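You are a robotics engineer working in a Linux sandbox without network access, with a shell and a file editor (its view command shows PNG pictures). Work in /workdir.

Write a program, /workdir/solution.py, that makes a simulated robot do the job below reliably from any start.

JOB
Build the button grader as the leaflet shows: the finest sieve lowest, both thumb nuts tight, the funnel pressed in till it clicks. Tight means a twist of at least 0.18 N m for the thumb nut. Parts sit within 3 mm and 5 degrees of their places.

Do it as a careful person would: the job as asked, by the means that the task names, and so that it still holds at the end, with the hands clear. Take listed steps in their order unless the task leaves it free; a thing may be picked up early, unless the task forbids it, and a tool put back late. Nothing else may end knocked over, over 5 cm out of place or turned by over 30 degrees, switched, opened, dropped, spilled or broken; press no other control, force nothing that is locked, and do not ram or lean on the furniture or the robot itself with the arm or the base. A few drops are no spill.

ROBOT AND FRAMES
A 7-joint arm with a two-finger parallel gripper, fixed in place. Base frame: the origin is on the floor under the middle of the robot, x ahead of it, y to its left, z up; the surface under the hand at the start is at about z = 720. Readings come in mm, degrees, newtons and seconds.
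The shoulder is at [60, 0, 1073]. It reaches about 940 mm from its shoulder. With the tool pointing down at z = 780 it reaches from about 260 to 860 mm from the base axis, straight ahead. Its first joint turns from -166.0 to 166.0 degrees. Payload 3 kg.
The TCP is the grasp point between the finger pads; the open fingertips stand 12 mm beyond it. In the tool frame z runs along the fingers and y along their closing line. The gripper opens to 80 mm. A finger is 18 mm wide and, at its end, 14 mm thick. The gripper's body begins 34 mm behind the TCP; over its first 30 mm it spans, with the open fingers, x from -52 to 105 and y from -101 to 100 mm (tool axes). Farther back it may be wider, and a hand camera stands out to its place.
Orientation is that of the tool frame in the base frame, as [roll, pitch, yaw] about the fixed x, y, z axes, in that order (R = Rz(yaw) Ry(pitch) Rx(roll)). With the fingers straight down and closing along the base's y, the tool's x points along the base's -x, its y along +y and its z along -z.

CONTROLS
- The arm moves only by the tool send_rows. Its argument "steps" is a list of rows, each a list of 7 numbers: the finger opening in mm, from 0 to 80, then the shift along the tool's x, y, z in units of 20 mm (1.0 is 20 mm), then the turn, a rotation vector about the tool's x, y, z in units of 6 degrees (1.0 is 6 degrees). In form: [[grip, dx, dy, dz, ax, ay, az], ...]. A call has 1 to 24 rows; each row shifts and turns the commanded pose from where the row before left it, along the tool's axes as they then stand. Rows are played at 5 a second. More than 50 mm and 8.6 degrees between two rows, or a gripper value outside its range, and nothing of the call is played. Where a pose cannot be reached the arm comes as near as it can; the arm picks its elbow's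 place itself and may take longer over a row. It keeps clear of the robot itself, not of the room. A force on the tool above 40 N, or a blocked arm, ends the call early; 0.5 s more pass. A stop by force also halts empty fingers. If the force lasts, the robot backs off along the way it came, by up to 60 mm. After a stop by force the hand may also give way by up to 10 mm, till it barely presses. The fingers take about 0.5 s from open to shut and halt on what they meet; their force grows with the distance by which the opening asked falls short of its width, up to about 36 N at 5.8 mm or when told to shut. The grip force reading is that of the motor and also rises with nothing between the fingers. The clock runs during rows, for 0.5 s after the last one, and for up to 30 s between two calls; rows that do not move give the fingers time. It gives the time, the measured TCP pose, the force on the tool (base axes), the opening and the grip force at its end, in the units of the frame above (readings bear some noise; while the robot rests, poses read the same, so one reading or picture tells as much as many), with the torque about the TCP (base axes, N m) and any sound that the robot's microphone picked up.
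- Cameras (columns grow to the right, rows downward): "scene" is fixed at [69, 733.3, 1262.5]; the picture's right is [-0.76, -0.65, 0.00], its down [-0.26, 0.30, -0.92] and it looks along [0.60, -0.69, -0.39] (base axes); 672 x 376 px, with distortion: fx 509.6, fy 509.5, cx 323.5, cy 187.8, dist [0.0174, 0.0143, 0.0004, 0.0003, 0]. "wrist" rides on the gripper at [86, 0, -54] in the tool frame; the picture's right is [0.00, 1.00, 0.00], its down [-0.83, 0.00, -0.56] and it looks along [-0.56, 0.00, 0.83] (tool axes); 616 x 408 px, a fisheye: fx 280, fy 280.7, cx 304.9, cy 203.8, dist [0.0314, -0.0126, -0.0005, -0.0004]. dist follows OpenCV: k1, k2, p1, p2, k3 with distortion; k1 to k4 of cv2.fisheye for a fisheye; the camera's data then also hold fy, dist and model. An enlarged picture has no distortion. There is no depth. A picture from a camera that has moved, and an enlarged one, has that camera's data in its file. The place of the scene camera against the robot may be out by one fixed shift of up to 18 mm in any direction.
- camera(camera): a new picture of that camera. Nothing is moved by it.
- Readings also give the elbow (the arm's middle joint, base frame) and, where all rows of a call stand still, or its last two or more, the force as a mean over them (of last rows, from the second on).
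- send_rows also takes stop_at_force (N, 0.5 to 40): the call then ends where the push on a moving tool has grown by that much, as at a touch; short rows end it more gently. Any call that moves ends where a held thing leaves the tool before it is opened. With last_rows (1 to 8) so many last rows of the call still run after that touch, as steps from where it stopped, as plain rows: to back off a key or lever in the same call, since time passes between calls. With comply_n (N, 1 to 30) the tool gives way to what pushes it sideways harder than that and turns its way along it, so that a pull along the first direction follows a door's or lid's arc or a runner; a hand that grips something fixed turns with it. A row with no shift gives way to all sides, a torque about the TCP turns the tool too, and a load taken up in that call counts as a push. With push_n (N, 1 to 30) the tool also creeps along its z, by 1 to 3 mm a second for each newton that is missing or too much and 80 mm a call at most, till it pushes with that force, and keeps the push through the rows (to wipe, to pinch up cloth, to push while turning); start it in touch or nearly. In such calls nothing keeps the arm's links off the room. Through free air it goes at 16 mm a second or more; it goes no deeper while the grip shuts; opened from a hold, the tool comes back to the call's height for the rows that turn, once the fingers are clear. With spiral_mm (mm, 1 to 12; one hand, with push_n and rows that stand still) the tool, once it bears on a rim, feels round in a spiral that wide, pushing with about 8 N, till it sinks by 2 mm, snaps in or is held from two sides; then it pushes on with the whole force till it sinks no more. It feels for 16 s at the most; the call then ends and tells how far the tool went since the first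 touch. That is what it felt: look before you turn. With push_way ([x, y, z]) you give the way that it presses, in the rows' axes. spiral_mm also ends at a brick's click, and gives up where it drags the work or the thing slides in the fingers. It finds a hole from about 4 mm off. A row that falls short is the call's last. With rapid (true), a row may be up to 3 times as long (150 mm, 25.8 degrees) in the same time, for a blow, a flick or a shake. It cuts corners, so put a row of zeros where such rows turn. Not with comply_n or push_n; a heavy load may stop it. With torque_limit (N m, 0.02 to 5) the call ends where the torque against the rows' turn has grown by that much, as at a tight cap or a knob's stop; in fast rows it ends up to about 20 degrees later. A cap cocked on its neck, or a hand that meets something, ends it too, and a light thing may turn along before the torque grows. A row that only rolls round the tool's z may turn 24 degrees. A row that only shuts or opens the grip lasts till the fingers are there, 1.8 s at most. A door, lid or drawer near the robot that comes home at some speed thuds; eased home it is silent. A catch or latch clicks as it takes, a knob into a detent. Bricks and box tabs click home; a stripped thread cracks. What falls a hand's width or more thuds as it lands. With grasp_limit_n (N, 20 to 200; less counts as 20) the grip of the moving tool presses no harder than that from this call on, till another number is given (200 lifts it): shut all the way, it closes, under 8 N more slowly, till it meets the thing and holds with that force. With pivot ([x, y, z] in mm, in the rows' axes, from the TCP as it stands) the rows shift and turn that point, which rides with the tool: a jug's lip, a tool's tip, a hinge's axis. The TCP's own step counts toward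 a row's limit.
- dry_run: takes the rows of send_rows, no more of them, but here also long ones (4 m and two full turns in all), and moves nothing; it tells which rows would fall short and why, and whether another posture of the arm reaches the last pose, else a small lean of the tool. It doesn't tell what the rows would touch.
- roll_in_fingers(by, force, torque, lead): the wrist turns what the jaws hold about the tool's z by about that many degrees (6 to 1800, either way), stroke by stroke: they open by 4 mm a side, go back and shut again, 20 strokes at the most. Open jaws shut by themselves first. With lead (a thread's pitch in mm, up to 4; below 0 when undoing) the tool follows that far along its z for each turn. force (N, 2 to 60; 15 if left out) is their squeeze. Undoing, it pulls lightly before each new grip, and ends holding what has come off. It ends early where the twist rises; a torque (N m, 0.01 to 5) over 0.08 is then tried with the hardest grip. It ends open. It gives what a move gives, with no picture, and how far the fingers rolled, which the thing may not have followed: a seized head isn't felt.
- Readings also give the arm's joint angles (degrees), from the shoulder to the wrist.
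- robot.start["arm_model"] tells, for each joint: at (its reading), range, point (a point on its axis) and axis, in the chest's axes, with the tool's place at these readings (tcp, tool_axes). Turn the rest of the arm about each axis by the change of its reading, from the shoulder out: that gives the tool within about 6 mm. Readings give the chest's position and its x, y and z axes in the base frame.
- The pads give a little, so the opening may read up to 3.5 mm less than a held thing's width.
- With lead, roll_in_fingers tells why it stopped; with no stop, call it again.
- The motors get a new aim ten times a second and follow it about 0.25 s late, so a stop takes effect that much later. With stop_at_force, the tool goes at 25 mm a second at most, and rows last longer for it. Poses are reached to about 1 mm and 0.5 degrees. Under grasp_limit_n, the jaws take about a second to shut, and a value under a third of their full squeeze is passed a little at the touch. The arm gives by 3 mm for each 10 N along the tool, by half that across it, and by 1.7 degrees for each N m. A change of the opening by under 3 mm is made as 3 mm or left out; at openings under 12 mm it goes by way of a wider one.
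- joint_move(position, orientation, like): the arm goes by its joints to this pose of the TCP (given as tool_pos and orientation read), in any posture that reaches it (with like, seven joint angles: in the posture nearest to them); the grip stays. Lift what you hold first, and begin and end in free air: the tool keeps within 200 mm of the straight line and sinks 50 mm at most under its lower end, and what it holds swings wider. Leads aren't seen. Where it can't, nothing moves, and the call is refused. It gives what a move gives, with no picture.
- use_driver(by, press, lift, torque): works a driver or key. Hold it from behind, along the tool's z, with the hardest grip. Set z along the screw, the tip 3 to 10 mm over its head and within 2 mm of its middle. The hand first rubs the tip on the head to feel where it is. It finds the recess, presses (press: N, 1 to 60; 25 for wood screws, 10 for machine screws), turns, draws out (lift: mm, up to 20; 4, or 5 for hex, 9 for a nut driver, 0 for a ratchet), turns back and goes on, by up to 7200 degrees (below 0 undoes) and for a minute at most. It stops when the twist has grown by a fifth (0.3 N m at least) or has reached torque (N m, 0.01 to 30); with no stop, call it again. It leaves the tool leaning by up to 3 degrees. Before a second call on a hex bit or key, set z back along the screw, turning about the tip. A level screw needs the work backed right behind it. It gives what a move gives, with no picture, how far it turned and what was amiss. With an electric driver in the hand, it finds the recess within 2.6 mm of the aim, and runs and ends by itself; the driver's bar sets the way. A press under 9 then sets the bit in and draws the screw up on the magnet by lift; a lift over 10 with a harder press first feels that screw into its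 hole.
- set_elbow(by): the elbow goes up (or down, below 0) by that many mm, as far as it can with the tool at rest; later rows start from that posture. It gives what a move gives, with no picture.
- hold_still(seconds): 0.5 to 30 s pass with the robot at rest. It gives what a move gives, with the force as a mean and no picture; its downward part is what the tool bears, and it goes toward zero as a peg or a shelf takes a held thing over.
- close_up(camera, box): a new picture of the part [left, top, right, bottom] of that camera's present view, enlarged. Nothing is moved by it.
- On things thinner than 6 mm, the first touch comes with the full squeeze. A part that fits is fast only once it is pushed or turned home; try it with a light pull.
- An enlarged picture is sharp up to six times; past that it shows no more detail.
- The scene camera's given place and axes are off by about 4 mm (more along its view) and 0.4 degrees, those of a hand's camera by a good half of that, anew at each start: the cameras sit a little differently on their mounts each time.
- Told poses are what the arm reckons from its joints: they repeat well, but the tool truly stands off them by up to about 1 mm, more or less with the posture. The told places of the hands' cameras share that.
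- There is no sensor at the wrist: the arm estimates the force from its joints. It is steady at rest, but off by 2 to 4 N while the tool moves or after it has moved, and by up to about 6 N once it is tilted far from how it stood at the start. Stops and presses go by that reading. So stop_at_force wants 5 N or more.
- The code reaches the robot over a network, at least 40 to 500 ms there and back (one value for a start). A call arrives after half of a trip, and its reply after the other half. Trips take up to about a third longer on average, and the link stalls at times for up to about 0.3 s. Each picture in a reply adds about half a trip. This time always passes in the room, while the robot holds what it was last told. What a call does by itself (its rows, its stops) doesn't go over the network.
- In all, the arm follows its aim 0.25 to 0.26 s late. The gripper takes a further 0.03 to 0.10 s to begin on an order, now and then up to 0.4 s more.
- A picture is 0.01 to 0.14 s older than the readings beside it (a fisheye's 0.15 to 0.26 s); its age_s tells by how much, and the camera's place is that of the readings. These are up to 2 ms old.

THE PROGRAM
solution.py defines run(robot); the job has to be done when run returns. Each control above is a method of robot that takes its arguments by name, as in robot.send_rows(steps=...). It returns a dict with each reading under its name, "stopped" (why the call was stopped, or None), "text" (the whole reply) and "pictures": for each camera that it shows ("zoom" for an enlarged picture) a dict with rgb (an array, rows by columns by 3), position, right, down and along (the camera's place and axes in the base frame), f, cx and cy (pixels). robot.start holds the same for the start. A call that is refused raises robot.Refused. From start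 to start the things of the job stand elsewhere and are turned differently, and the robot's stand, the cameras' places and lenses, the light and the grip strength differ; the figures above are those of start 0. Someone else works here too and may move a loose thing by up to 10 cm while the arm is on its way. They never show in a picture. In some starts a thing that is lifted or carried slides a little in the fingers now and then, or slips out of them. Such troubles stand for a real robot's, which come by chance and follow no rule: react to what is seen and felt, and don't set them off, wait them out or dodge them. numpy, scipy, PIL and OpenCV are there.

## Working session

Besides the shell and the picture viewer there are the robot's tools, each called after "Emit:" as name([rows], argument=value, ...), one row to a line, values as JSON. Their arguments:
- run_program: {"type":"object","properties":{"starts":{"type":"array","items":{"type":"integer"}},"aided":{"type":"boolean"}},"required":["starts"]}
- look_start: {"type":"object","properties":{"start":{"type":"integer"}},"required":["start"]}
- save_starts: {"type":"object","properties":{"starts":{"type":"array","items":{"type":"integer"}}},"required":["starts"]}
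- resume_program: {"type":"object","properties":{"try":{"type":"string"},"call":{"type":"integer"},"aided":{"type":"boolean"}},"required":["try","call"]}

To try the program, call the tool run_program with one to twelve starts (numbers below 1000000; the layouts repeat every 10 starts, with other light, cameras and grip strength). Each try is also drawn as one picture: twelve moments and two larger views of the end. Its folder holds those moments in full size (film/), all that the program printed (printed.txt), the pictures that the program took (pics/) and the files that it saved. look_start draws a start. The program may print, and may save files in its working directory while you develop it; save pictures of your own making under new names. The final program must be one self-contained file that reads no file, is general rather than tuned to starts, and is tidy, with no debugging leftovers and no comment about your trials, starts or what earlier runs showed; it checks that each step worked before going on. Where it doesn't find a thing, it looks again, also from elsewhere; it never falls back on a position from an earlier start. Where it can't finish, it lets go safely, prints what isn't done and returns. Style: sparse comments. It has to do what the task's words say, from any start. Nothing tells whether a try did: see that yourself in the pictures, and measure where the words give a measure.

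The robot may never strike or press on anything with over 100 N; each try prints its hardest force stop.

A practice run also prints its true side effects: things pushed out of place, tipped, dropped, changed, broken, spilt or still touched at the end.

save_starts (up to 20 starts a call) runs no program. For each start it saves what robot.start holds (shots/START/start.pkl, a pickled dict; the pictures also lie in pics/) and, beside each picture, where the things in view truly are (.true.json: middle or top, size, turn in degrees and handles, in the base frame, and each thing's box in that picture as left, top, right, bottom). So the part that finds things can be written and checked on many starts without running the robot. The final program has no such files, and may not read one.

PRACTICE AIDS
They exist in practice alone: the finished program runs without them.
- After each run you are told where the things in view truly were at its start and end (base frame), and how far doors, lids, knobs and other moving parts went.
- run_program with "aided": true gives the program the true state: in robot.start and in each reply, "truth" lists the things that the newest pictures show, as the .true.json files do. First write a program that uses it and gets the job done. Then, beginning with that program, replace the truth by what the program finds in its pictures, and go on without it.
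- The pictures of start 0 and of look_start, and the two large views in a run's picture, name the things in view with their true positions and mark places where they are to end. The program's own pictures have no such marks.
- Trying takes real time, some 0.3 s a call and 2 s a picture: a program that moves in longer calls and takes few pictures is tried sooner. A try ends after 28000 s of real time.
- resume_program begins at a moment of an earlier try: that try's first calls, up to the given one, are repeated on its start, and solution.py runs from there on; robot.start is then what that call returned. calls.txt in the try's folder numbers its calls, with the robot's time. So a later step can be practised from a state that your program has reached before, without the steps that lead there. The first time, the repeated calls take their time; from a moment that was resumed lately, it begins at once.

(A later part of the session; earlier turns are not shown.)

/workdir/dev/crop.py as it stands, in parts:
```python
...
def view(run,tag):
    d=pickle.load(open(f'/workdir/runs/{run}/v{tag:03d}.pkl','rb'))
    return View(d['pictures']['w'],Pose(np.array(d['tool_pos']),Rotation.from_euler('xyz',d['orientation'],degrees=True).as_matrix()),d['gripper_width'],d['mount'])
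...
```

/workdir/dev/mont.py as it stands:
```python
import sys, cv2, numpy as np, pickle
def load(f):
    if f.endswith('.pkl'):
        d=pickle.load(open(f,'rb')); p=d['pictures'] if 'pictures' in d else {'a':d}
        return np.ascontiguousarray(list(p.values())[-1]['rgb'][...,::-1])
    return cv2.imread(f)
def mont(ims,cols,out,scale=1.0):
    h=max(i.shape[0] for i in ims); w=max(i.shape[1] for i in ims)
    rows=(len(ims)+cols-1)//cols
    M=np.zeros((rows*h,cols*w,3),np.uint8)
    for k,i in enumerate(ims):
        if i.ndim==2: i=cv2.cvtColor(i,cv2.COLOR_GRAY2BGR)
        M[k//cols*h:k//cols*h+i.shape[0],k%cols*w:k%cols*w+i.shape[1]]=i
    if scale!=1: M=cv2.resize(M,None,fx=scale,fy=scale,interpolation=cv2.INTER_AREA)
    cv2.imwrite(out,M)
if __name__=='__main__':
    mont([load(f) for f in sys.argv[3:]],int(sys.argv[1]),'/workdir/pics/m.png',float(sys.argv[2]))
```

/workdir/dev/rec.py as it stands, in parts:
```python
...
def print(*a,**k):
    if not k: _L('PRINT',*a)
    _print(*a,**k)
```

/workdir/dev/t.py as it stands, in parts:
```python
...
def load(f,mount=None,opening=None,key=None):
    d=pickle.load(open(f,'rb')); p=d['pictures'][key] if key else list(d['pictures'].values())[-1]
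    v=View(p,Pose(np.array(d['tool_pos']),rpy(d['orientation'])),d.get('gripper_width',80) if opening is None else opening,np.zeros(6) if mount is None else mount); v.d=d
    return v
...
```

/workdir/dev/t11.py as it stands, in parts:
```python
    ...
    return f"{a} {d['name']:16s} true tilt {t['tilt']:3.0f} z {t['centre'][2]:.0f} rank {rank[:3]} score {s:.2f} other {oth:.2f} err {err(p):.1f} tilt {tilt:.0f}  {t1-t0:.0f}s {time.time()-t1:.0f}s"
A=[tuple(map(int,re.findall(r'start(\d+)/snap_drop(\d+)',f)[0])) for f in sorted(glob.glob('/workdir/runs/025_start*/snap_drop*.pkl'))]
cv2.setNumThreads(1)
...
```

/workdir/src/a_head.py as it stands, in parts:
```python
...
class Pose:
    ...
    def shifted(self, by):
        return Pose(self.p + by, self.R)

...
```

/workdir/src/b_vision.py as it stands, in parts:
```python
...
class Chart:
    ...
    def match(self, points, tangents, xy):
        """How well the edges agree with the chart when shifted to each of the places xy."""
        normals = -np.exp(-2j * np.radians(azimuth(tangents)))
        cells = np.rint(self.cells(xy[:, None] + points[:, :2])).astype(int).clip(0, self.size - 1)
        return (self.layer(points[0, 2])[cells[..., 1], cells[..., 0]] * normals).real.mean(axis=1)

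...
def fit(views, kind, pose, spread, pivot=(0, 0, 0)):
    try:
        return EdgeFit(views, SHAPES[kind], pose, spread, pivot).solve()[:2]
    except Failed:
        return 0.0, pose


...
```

View /workdir/start0/pics/000_scene.png

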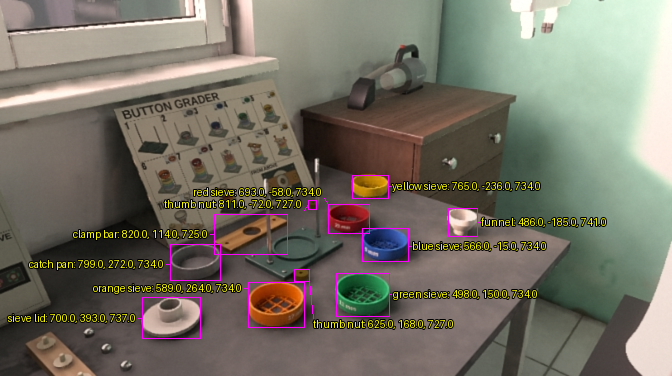

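```bash
cd /workdir && grep -h -H "DROP" runs/025_*/log.txt | sed 's/runs\/025_start//; s/\/log.txt:DROP//; s/np.float64//g; s/np.int64//g' | cut -c1-200 | awk '{print}' | head -120
```

```text
40 0 first thumb nut k 8 from [690.  48. 939.] base dist 61 ([811.0, -72.0, 727.0], 'tilt', 0, [720.0, 734.0], 'ran', 171)
40 1 first thumb nut k 8 from [739. -45. 940.] base dist 161 ([762.0, -106.0, 727.0], 'tilt', 0, [720.0, 734.0], 'ran', 65)
40 2 funnel k 8 from [588. -94. 938.] base dist 230 ([510.0, -220.0, 741.0], 'tilt', 180, [720.0, 763.0], 'ran', 148)
41 0 first thumb nut k 8 from [ 665. -205.  939.] base dist 40 ([742.0, -82.0, 727.0], 'tilt', 0, [720.0, 734.0], 'ran', 145)
41 1 first thumb nut k 8 from [ 686. -238.  939.] base dist 42 ([814.0, -123.0, 727.0], 'tilt', 0, [720.0, 734.0], 'ran', 172)
41 2 funnel k 8 from [ 570. -470.  940.] base dist 241 ([544.0, -516.0, 741.0], 'tilt', 0, [720.0, 763.0], 'ran', 53)
41 3 funnel k 8 from [ 618. -356.  938.] base dist 120 ([602.0, -410.0, 741.0], 'tilt', 0, [720.0, 763.0], 'ran', 56)
41 4 funnel k 8 from [ 641. -264.  939.] base dist 24 ([457.0, -392.0, 741.0], 'tilt', 180, [720.0, 763.0], 'ran', 224)
42 0 red sieve k 5 from [591. 158. 939.] base dist 54 ([415.0, 125.0, 734.0], 'tilt', 180, [720.0, 748.0], 'ran', 179)
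42 1 sieve lid k 5 from [740. 329. 940.] base dist 194 ([757.0, 375.0, 737.0], 'tilt', 0, [720.0, 754.0], 'ran', 49)
42 2 sieve lid k 5 from [685. 219. 939.] base dist 71 ([721.0, 294.0, 737.0], 'tilt', 0, [720.0, 754.0], 'ran', 83)
42 3 clamp bar k 5 from [638. 175. 940.] base dist 16 ([503.0, 152.0, 725.0], 'tilt', 0, [720.0, 730.0], 'ran', 137)
42 4 clamp bar k 5 from [590. 159. 939.] base dist 55 ([479.0, 103.0, 725.0], 'tilt', 0, [720.0, 730.0], 'ran', 124)
42 5 first thumb nut k 5 from [639.  88. 939.] base dist 73 ([521.0, 45.0, 733.0], 'tilt', 90, [715.0, 752.0], 'ran', 126)
42 6 second thumb nut k 5 from [645. 229. 938.] base dist 68 ([521.0, 45.0, 733.0], 'tilt', 90, [715.0, 752.0], 'ran', 222)
42 7 funnel k 5 from [649.  83. 939.] base dist 77 ([643.0, 14.0, 742.0], 'tilt', 64, [696.0, 788.0], 'ran', 70)
43 0 sieve lid k 6 from [715. 154. 939.] base dist 49 ([759.0, 245.0, 737.0], 'tilt', 0, [720.0, 754.0], 'ran', 101)
43 1 sieve lid k 6 from [699. 117. 939.] base dist 8 ([778.0, 159.0, 737.0], 'tilt', 180, [720.0, 754.0], 'ran', 90)
43 2 first thumb nut k 6 from [683.  65. 938.] base dist 46 ([569.0, 47.0, 727.0], 'tilt', 0, [720.0, 734.0], 'ran', 116)
43 3 first thumb nut k 6 from [694.  42. 939.] base dist 68 ([309.0, 129.0, 733.0], 'tilt', 90, [716.0, 750.0], 'ran', 395)
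43 4 funnel k 6 from [696.  32. 940.] base dist 78 ([667.0, -69.0, 742.0], 'tilt', 64, [696.0, 788.0], 'ran', 105)
44 0 sieve lid k 6 from [252. 720. 939.] base dist 157 ([186.0, 746.0, 737.0], 'tilt', 0, [720.0, 754.0], 'ran', 71)
44 1 sieve lid k 6 from [326. 685. 938.] base dist 75 ([273.0, 713.0, 742.0], 'tilt', 8, [716.0, 768.0], 'ran', 60)
44 2 clamp bar k 6 from [380. 567. 939.] base dist 79 ([247.0, 619.0, 725.0], 'tilt', 180, [720.0, 730.0], 'ran', 143)
44 3 first thumb nut k 6 from [385. 604. 938.] base dist 41 ([263.0, 804.0, 727.0], 'tilt', 0, [720.0, 734.0], 'ran', 234)
44 4 first thumb nut k 6 from [322. 645. 939.] base dist 67 ([281.0, 680.0, 727.0], 'tilt', 180, [720.0, 734.0], 'ran', 54)
44 5 funnel k 6 from [479. 581. 939.] base dist 110 ([531.0, 533.0, 741.0], 'tilt', 0, [720.0, 763.0], 'ran', 71)
44 6 funnel k 6 from [454. 602. 938.] base dist 77 ([503.0, 561.0, 741.0], 'tilt', 0, [720.0, 763.0], 'ran', 64)
44 7 funnel k 6 from [442. 611. 939.] base dist 62 ([589.0, 337.0, 742.0], 'tilt', 64, [696.0, 788.0], 'ran', 311)
45 0 sieve lid k 6 from [599. 482. 940.] base dist 172 ([566.0, 536.0, 737.0], 'tilt', 0, [720.0, 754.0], 'ran', 63)
45 1 sieve lid k 6 from [639. 395. 940.] base dist 77 ([612.0, 457.0, 737.0], 'tilt', 0, [720.0, 754.0], 'ran', 67)
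45 2 clamp bar k 6 from [655. 340. 939.] base dist 19 ([685.0, 415.0, 734.0], 'tilt', 174, [720.0, 748.0], 'ran', 81)
45 3 first thumb nut k 6 from [709. 249. 938.] base dist 87 ([708.0, 191.0, 727.0], 'tilt', 0, [720.0, 734.0], 'ran', 58)
45 4 first thumb nut k 6 from [711. 265. 939.] base dist 76 ([725.0, 212.0, 727.0], 'tilt', 0, [720.0, 734.0], 'ran', 55)
45 5 second thumb nut k 6 from [604. 371. 940.] base dist 75 ([552.0, 376.0, 727.0], 'tilt', 0, [720.0, 734.0], 'ran', 53)
45 6 second thumb nut k 6 from [614. 370. 939.] base dist 68 ([580.0, 376.0, 730.0], 'tilt', 24, [717.0, 742.0], 'ran', 34)
45 7 funnel k 6 from [702. 224. 940.] base dist 106 ([674.0, 99.0, 741.0], 'tilt', 180, [720.0, 763.0], 'ran', 128)
46 0 blue sieve k 1 from [532. 360. 940.] base dist 72 ([503.0, 280.0, 734.0], 'tilt', 0, [720.0, 748.0], 'ran', 85)
46 1 blue sieve k 1 from [540. 370. 939.] base dist 60 ([488.0, 267.0, 734.0], 'tilt', 0, [720.0, 748.0], 'ran', 116)
46 2 green sieve k 1 from [330. 544. 939.] base dist 253 ([316.0, 532.0, 744.0], 'tilt', 16, [717.0, 771.0], 'ran', 18)
46 3 yellow sieve k 1 from [563. 427. 939.] base dist 8 ([637.0, 386.0, 744.0], 'tilt', 17, [714.0, 775.0], 'ran', 85)
46 4 orange sieve k 1 from [487. 459. 939.] base dist 74 ([275.0, 457.0, 734.0], 'tilt', 180, [720.0, 748.0], 'ran', 212)
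46 5 red sieve k 1 from [597. 411. 939.] base dist 46 ([587.0, 397.0, 778.0], 'tilt', 12, [752.0, 804.0], 'ran', 17)
46 6 sieve lid k 1 from [554. 428. 938.] base dist 1 ([633.0, 745.0, 739.0], 'tilt', 2, [719.0, 758.0], 'ran', 326)
46 7 first thumb nut k 1 from [552. 443. 939.] base dist 15 ([525.0, 502.0, 738.0], 'tilt', 0, [731.0, 745.0], 'ran', 65)
46 8 second thumb nut k 1 from [507. 476. 939.] base dist 68 ([525.0, 502.0, 738.0], 'tilt', 0, [731.0, 745.0], 'ran', 32)
46 9 funnel k 1 from [647. 338. 938.] base dist 129 ([683.0, 293.0, 741.0], 'tilt', 0, [720.0, 763.0], 'ran', 58)
46 10 funnel k 1 from [555. 429. 939.] base dist 1 ([673.0, 545.0, 750.0], 'tilt', 72, [705.0, 795.0], 'ran', 165)
47 0 clamp bar k 7 from [632. 380. 939.] base dist 24 ([659.0, 465.0, 725.0], 'tilt', 0, [720.0, 730.0], 'ran', 89)
47 1 clamp bar k 7 from [626. 357. 939.] base dist 0 ([780.0, 442.0, 725.0], 'tilt', 0, [720.0, 730.0], 'ran', 176)
47 2 second thumb nut k 7 from [576. 506. 938.] base dist 157 ([529.0, 493.0, 727.0], 'tilt', 0, [720.0, 734.0], 'ran', 49)
47 3 second thumb nut k 7 from [573. 412. 938.] base dist 76 ([547.0, 465.0, 727.0], 'tilt', 0, [720.0, 734.0], 'ran', 59)
47 4 funnel k 7 from [679. 265. 939.] base dist 106 ([745.0, 105.0, 741.0], 'tilt', 180, [720.0, 763.0], 'ran', 173)
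48 0 first thumb nut k 8 from [156. 570. 938.] base dist 154 ([117.0, 516.0, 727.0], 'tilt', 0, [720.0, 734.0], 'ran', 66)
48 1 first thumb nut k 8 from [222. 645. 940.] base dist 68 ([193.0, 649.0, 729.0], 'tilt', 24, [716.0, 743.0], 'ran', 29)
48 2 second thumb nut k 8 from [361. 639. 938.] base dist 71 ([193.0, 649.0, 729.0], 'tilt', 24, [716.0, 743.0], 'ran', 168)
48 3 funnel k 8 from [354. 527. 940.] base dist 134 ([370.0, 479.0, 741.0], 'tilt', 0, [720.0, 763.0], 'ran', 50)
48 4 funnel k 8 from [328. 583. 940.] base dist 72 ([317.0, 510.0, 742.0], 'tilt', 64, [703.0, 781.0], 'ran', 74)
49 0 clamp bar k 7 from [713. 262. 940.] base dist 55 ([804.0, 342.0, 731.0], 'tilt', 6, [720.0, 742.0], 'ran', 121)
49 1 first thumb nut k 7 from [696. 142. 938.] base dist 68 ([700.0, 108.0, 727.0], 'tilt', 0, [720.0, 734.0], 'ran', 34)
49 2 first thumb nut k 7 from [694. 134. 939.] base dist 76 ([678.0, 77.0, 727.0], 'tilt', 0, [720.0, 734.0], 'ran', 59)
49 3 second thumb nut k 7 from [773. 124. 939.] base dist 115 ([790.0, 64.0, 727.0], 'tilt', 0, [720.0, 734.0], 'ran', 63)
49 4 second thumb nut k 7 from [723. 178. 939.] base dist 42 ([678.0, 79.0, 727.0], 'tilt', 0, [720.0, 734.0], 'ran', 109)
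49 5 funnel k 7 from [692. 202. 938.] base dist 9 ([637.0, 106.0, 742.0], 'tilt', 64, [700.0, 783.0], 'ran', 110)
50 0 sieve lid k 6 from [696. 110. 940.] base dist 1 ([688.0, 102.0, 865.0], 'tilt', 180, [848.0, 882.0], 'ran', 11)
50 1 clamp bar k 6 from [703. 129. 939.] base dist 21 ([832.0, 360.0, 725.0], 'tilt', 0, [720.0, 730.0], 'ran', 264)
50 2 clamp bar k 6 from [726. 192. 939.] base dist 88 ([749.0, 224.0, 731.0], 'tilt', 13, [720.0, 742.0], 'ran', 40)
50 3 first thumb nut k 6 from [709.  24. 939.] base dist 87 ([742.0, -19.0, 727.0], 'tilt', 0, [720.0, 734.0], 'ran', 54)
50 4 first thumb nut k 6 from [695.  42. 940.] base dist 68 ([700.0, 7.0, 727.0], 'tilt', 0, [720.0, 734.0], 'ran', 35)
50 5 second thumb nut k 6 from [673. 177. 940.] base dist 71 ([624.0, 176.0, 727.0], 'tilt', 0, [720.0, 734.0], 'ran', 49)
50 6 second thumb nut k 6 from [696. 178. 940.] base dist 68 ([626.0, 195.0, 733.0], 'tilt', 90, [715.0, 751.0], 'ran', 72)
50 7 funnel k 6 from [617. -56. 939.] base dist 183 ([620.0, -101.0, 742.0], 'tilt', 64, [696.0, 788.0], 'ran', 45)
53 0 first thumb nut k 8 from [684.  67. 938.] base dist 45 ([569.0, 44.0, 727.0], 'tilt', 0, [720.0, 734.0], 'ran', 117)
53 1 first thumb nut k 8 from [694.  41. 940.] base dist 69 ([678.0, 35.0, 892.0], 'tilt', 1, [885.0, 899.0], 'ran', 17)
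53 2 funnel k 8 from [694.   7. 940.] base dist 104 ([757.0, -69.0, 741.0], 'tilt', 180, [720.0, 763.0], 'ran', 99)
```

```bash
cd /workdir && cat runs/024_start35/printed.txt | head -30; grep -n -B3 -A12 "slipped" runs/024_start2[0-3]/log.txt | cut -c1-260 | head -80
```

```text
catch pan: the hand met something on its way down
The grader is built.
runs/024_start22/log.txt-173-lower_onto_seat 
runs/024_start22/log.txt-174-  best_turn spare 17 place [643.9 160.4 776. ] grip [ 0.  43.4 21. ] tilt 0 roll 100
runs/024_start22/log.txt-175-    300.2 send_rows 7 {} [436.5, 332.9, 961.0] [179.9, 0.1, -158.0] F [-1.2, 0.2, 0.8] w 0.0 32.2 ['heard: thud', 'stopped in row 7: the held thing left the tool; the commanded pose is now the measured one']
runs/024_start22/log.txt:176:PRINT green sieve: it slipped out of the fingers
runs/024_start22/log.txt-177-recover 
runs/024_start22/log.txt-178-    301.6 send_rows 4 {} [436.3, 332.6, 1020.7] [180.0, 0.1, -158.0] F [-2.9, -0.2, -1.2] w 0.0 32.6 
runs/024_start22/log.txt-179-search 
runs/024_start22/log.txt-180-    305.2 send_rows 15 {} [653.3, -90.0, 1049.5] [179.7, -0.3, 171.3] F [-1.2, 0.1, -1.1] w 0.0 32.3 
runs/024_start22/log.txt-181-    306.7 joint_move 0  [652.8, -89.8, 1049.4] [179.8, -0.3, 171.3] F [-1.9, -1.4, -0.3] w 0.0 32.6 
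runs/024_start22/log.txt-182-    310.3 send_rows 8 {} [638.3, 158.7, 1050.5] [179.8, 0.0, -164.7] F [-1.4, -2.0, -1.4] w 0.0 32.4 
runs/024_start22/log.txt-183-    311.4 joint_move 0  [638.6, 158.6, 1050.3] [179.9, 0.0, -164.7] F [-2.0, -0.9, -1.8] w 0.0 32.9 
runs/024_start22/log.txt-184-    315.0 send_rows 8 {} [523.0, 380.5, 1050.7] [-179.9, 0.0, -140.7] F [-1.1, 2.7, 0.6] w 0.0 32.9 
runs/024_start22/log.txt-185-    316.1 joint_move 0  [523.3, 380.1, 1050.8] [-180.0, 0.0, -140.7] F [-2.1, 1.3, 1.0] w 0.0 32.8 
runs/024_start22/log.txt-186-    319.4 send_rows 7 {} [483.7, 201.8, 1070.6] [179.9, 0.0, -154.6] F [-1.2, 1.6, -0.3] w 0.0 32.7 
runs/024_start22/log.txt-187-    322.6 send_rows 6 {} [528.1, 43.3, 1070.6] [179.8, 0.2, -174.9] F [-2.2, 2.2, -2.6] w 0.0 32.9 
runs/024_start22/log.txt-188-    323.9 joint_move 0  [528.2, 43.0, 1070.8] [179.9, 0.2, -174.9] F [-1.4, 0.9, -2.3] w 0.0 32.0 
--
runs/024_start22/log.txt-413-lower_onto_seat 
runs/024_start22/log.txt-414-  best_turn spare 18 place [643.9  92.4 892. ] grip [ 0.  0. 15.] tilt 0 roll 21
runs/024_start22/log.txt-415-    610.7 send_rows 7 {} [604.7, 475.7, 955.2] [180.0, 0.1, -158.2] F [-0.6, 1.1, 0.3] w 0.0 31.3 ['heard: thud', 'stopped in row 7: the held thing left the tool; the commanded pose is now the measured one']
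runs/024_start22/log.txt:416:PRINT first thumb nut: it slipped out of the fingers
runs/024_start22/log.txt-417-recover 
runs/024_start22/log.txt-418-    612.1 send_rows 4 {} [604.4, 475.4, 1014.4] [180.0, 0.0, -158.2] F [-0.7, 1.2, -1.4] w 0.0 31.5 
runs/024_start22/log.txt-419-search 
runs/024_start22/log.txt-420-    616.3 send_rows 18 {} [652.6, -90.8, 1049.5] [179.7, 0.1, 171.6] F [-0.9, 3.3, -0.6] w 0.0 31.0 
runs/024_start22/log.txt-421-    617.7 joint_move 0  [652.7, -90.6, 1049.4] [179.8, 0.1, 171.6] F [-2.1, 2.7, -1.0] w 0.0 31.5 
runs/024_start22/log.txt-422-    621.4 send_rows 9 {} [638.1, 158.8, 1051.0] [179.9, 0.1, -164.8] F [-0.4, -1.3, -0.3] w 0.0 31.5 
runs/024_start22/log.txt-423-    622.6 joint_move 0  [638.0, 158.7, 1050.9] [179.8, 0.1, -164.8] F [-0.7, 0.7, -1.1] w 0.0 31.4 
runs/024_start22/log.txt-424-    626.1 send_rows 8 {} [524.0, 381.4, 1049.0] [-179.8, 0.1, -140.6] F [-0.6, -1.5, -1.4] w 0.0 31.4 
runs/024_start22/log.txt-425-    627.2 joint_move 0  [524.3, 381.1, 1049.1] [-179.9, 0.1, -140.7] F [-0.6, -1.1, -1.2] w 0.0 31.7 
runs/024_start22/log.txt-426-    630.6 send_rows 7 {} [485.0, 200.7, 1070.0] [179.9, 0.1, -154.3] F [-2.4, 2.7, -1.1] w 0.0 31.7 
runs/024_start22/log.txt-427-    633.7 send_rows 6 {} [528.5, 44.0, 1070.9] [-179.7, 0.1, -174.5] F [-0.7, 3.5, -1.3] w 0.0 31.4 
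runs/024_start22/log.txt-428-    635.0 joint_move 0  [528.7, 44.1, 1071.1] [-179.7, 0.1, -174.5] F [-1.7, 1.9, -1.4] w 0.0 31.1 
```

```bash
cd /workdir && ls runs/024_start22 | grep -v -E '^(v|t|fit)[0-9]+' ; cat runs/024_*/printed.txt | sort | uniq -c | sort -rn | head -30; cat > dev/t12.py <<'EOF'
import sys,glob,re; sys.path.insert(0,'/workdir/dev')
from crop import *
np.set_printoptions(precision=1,suppress=True,linewidth=170)
for run in sorted(glob.glob('/workdir/runs/024_*'))[:12]:
    run=run.split('/')[-1]; d=pickle.load(open(f'/workdir/runs/{run}/snap_funnel.pkl','rb')); base=Pose(*d['base']); out=[]
    for f in sorted(glob.glob(f'/workdir/runs/{run}/fit*.pkl')):
        tags,kind,p,spread,pivot,s,q=pickle.load(open(f,'rb'))
        if spread[0]==1.5:
            V=[view(run,tags[0])]
            s,p=fit(V,'base',base,(3,3,0,0,0,2)); s2,_=fit(V,'base',base.shifted(np.array([30,25,0])),(3,3,0,0,0,2))
            out.append(f'{s:.2f}/{np.linalg.norm(p.p-base.p):.1f}({s2:.2f})')
    print(run[4:],' '.join(out))
EOF
python dev/t12.py; grep -h -A1 "^feel" runs/024_*/log.txt | head -0; python - <<'EOF'
import glob,re
import numpy as np
r={}
for f in glob.glob('/workdir/runs/024_*/log.txt'):
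    st=None;name=None
    for l in open(f):
        if l.startswith(('take','set_aside','lower_onto')): st=l.split()[0]
        if l.startswith('take'): name=re.sub(r'\{.*','',l[5:]).strip().split()[-1]
        m=re.match(r' -> feel (.*)',l)
        if m: r.setdefault((st,name),[]).append(float(m[1]))
for k,v in sorted(r.items()): print(k,len(v),np.percentile(v,[0,10,50,90,100]).round(1))
EOF
```

```text
calls.txt
film
film.png
log.txt
pics
printed.txt
snap_blue.pkl
snap_catch.pkl
snap_clamp.pkl
snap_first.pkl
snap_funnel.pkl
snap_green.pkl
snap_orange.pkl
snap_red.pkl
snap_second.pkl
snap_sieve.pkl
snap_yellow.pkl
solution.py
     12 The grader is built.
      3 sieve lid: it slipped out of the fingers
      1 second thumb nut: the arm stopped: stopped in row 8: the force on the tool passed its limit at 40 N (the readings are from after the stop); the commanded pose is now the measured one
      1 second thumb nut: the arm stopped: stopped in row 12: the force on the tool passed its limit at 40 N (the readings are from after the stop); the commanded pose is now the measured one
      1 second thumb nut: it slipped out of the fingers
      1 red sieve: it is not where it was
      1 orange sieve: it is not where it was
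      1 green sieve: it slipped out of the fingers
      1 first thumb nut: it slipped out of the fingers
      1 clamp bar: it slipped out of the fingers
      1 catch pan: the hand met something on its way down
      1 catch pan: it is not where it was
      1 blue sieve: it slipped out of the fingers
      1 blue sieve: it is not where it was
start14 0.36/0.5(0.22) 0.36/0.8(0.13) 0.37/0.5(0.23) 0.35/0.4(0.26) 0.39/0.7(0.24) 0.37/1.3(0.20) 0.32/0.2(0.16) 0.16/7.6(0.07) 0.22/2.1(0.10) 0.18/2.2(0.13) 0.18/1.6(0.13)
start20 0.39/0.5(0.17) 0.39/0.7(0.15) 0.40/0.5(0.13) 0.33/2.5(0.15) 0.33/1.8(0.10) 0.33/2.4(0.14) 0.43/0.8(0.16) 0.21/8.4(0.13) 0.16/2.7(0.12) 0.28/2.6(0.11) 0.28/1.0(0.11)
start21 0.40/0.4(0.07) 0.41/0.4(0.10) 0.40/0.3(0.11) 0.41/0.3(0.12) 0.40/0.5(0.12) 0.41/1.0(0.13) 0.36/0.2(0.07) 0.15/8.9(0.15) 0.24/0.8(0.15) 0.20/3.1(0.13) 0.26/0.5(0.13)
start22 0.35/0.8(0.14) 0.33/1.1(0.13) 0.33/1.0(0.12) 0.30/2.1(0.14) 0.30/1.4(0.09) 0.30/1.5(0.15) 0.41/0.7(0.12) 0.14/5.3(0.11) 0.27/1.0(0.11) 0.21/1.2(0.11) 0.31/0.4(0.14)
start23 0.38/3.9(0.12) 0.41/1.1(0.15) 0.40/1.2(0.15) 0.36/0.2(0.10) 0.36/0.4(0.10) 0.39/1.2(0.24) 0.36/0.5(0.14) 0.16/4.6(0.14) 0.28/2.3(0.14) 0.25/1.8(0.13) 0.29/1.2(0.16)
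start25 0.40/0.4(0.10) 0.42/0.4(0.16) 0.41/0.4(0.17) 0.44/0.3(0.17) 0.41/0.4(0.18) 0.41/0.5(0.24) 0.37/0.4(0.18) 0.18/7.0(0.11) 0.18/0.8(0.14) 0.33/2.4(0.16) 0.26/0.7(0.16)
start26 0.38/1.6(0.20) 0.39/0.7(0.23) 0.38/0.8(0.21) 0.34/1.2(0.22) 0.36/0.5(0.17) 0.38/0.7(0.19) 0.39/0.7(0.18) 0.20/8.7(0.13) 0.27/1.6(0.15) 0.28/1.7(0.16) 0.27/0.6(0.18)
start27 0.43/0.2(0.14) 0.45/0.4(0.19) 0.42/0.5(0.18) 0.43/0.5(0.21) 0.45/0.4(0.20) 0.44/0.4(0.24) 0.39/0.1(0.19) 0.17/3.2(0.11) 0.24/2.7(0.16) 0.29/1.0(0.13) 0.28/0.8(0.17)
start29 0.40/0.3(0.12) 0.42/0.3(0.15) 0.41/0.3(0.18) 0.29/1.7(0.14) 0.30/0.8(0.13) 0.42/1.7(0.23) 0.45/0.8(0.18) 0.20/7.1(0.11) 0.10/2.5(0.12) 0.26/3.7(0.08) 0.33/0.8(0.16)
start34 0.42/0.3(0.21) 0.44/0.4(0.14) 0.45/0.5(0.29) 0.40/0.3(0.30) 0.45/0.8(0.31) 0.40/0.4(0.25) 0.38/0.2(0.20) 0.16/7.0(0.11) 0.33/0.4(0.15) 0.24/0.6(0.12) 0.23/0.8(0.17)
start35 0.40/1.2(0.12) 0.39/0.1(0.21) 0.40/0.7(0.18) 0.39/0.0(0.24) 0.41/0.5(0.20) 0.41/0.3(0.24) 0.34/0.1(0.19) 0.21/9.3(0.13) 0.22/1.7(0.16) 0.28/1.6(0.13) 0.24/0.4(0.15)
start38 0.37/0.3(0.04) 0.37/0.2(0.15) 0.37/0.5(0.27) 0.37/0.2(0.27) 0.38/0.3(0.26) 0.37/0.8(0.25) 0.34/0.3(0.21) 0.16/7.5(0.08) 0.13/5.8(0.10) 0.21/2.0(0.10) 0.23/1.6(0.15)
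('lower_onto_seat', 'bar') 14 [-0.7 -0.6  0.3 14.6 20.9]
('lower_onto_seat', 'funnel') 14 [ 0.5  0.9  1.4  8.  11.3]
('lower_onto_seat', 'lid') 13 [-1.1 -0.7  0.5  1.2  4.9]
('lower_onto_seat', 'nut') 32 [-0.3  0.2  0.6 11.4 12.5]
('lower_onto_seat', 'pan') 17 [-1.8 -0.9  0.2  5.4  6.6]
('lower_onto_seat', 'sieve') 61 [-1.9 -0.9  0.   0.6  4.6]
('set_aside', 'bar') 9 [-0.9 -0.7 -0.2  0.6  1. ]
('set_aside', 'funnel') 1 [0.4 0.4 0.4 0.4 0.4]
('set_aside', 'nut') 10 [-0.5 -0.2  0.6  0.8  0.9]
('set_aside', 'sieve') 1 [-0.2 -0.2 -0.2 -0.2 -0.2]
('take', 'bar') 30 [-0.7 -0.5 -0.1  0.6  8.4]
('take', 'funnel') 13 [-0.7 -0.3  0.1  0.5  0.7]
('take', 'lid') 15 [-0.7 -0.6 -0.2  0.3  0.7]
('take', 'nut') 40 [-1.  -0.8 -0.1  0.4  1. ]
('take', 'pan') 12 [-0.6 -0.5  0.   0.2  0.5]
('take', 'sieve') 65 [-1.2 -0.6  0.   0.5  1.1]
```

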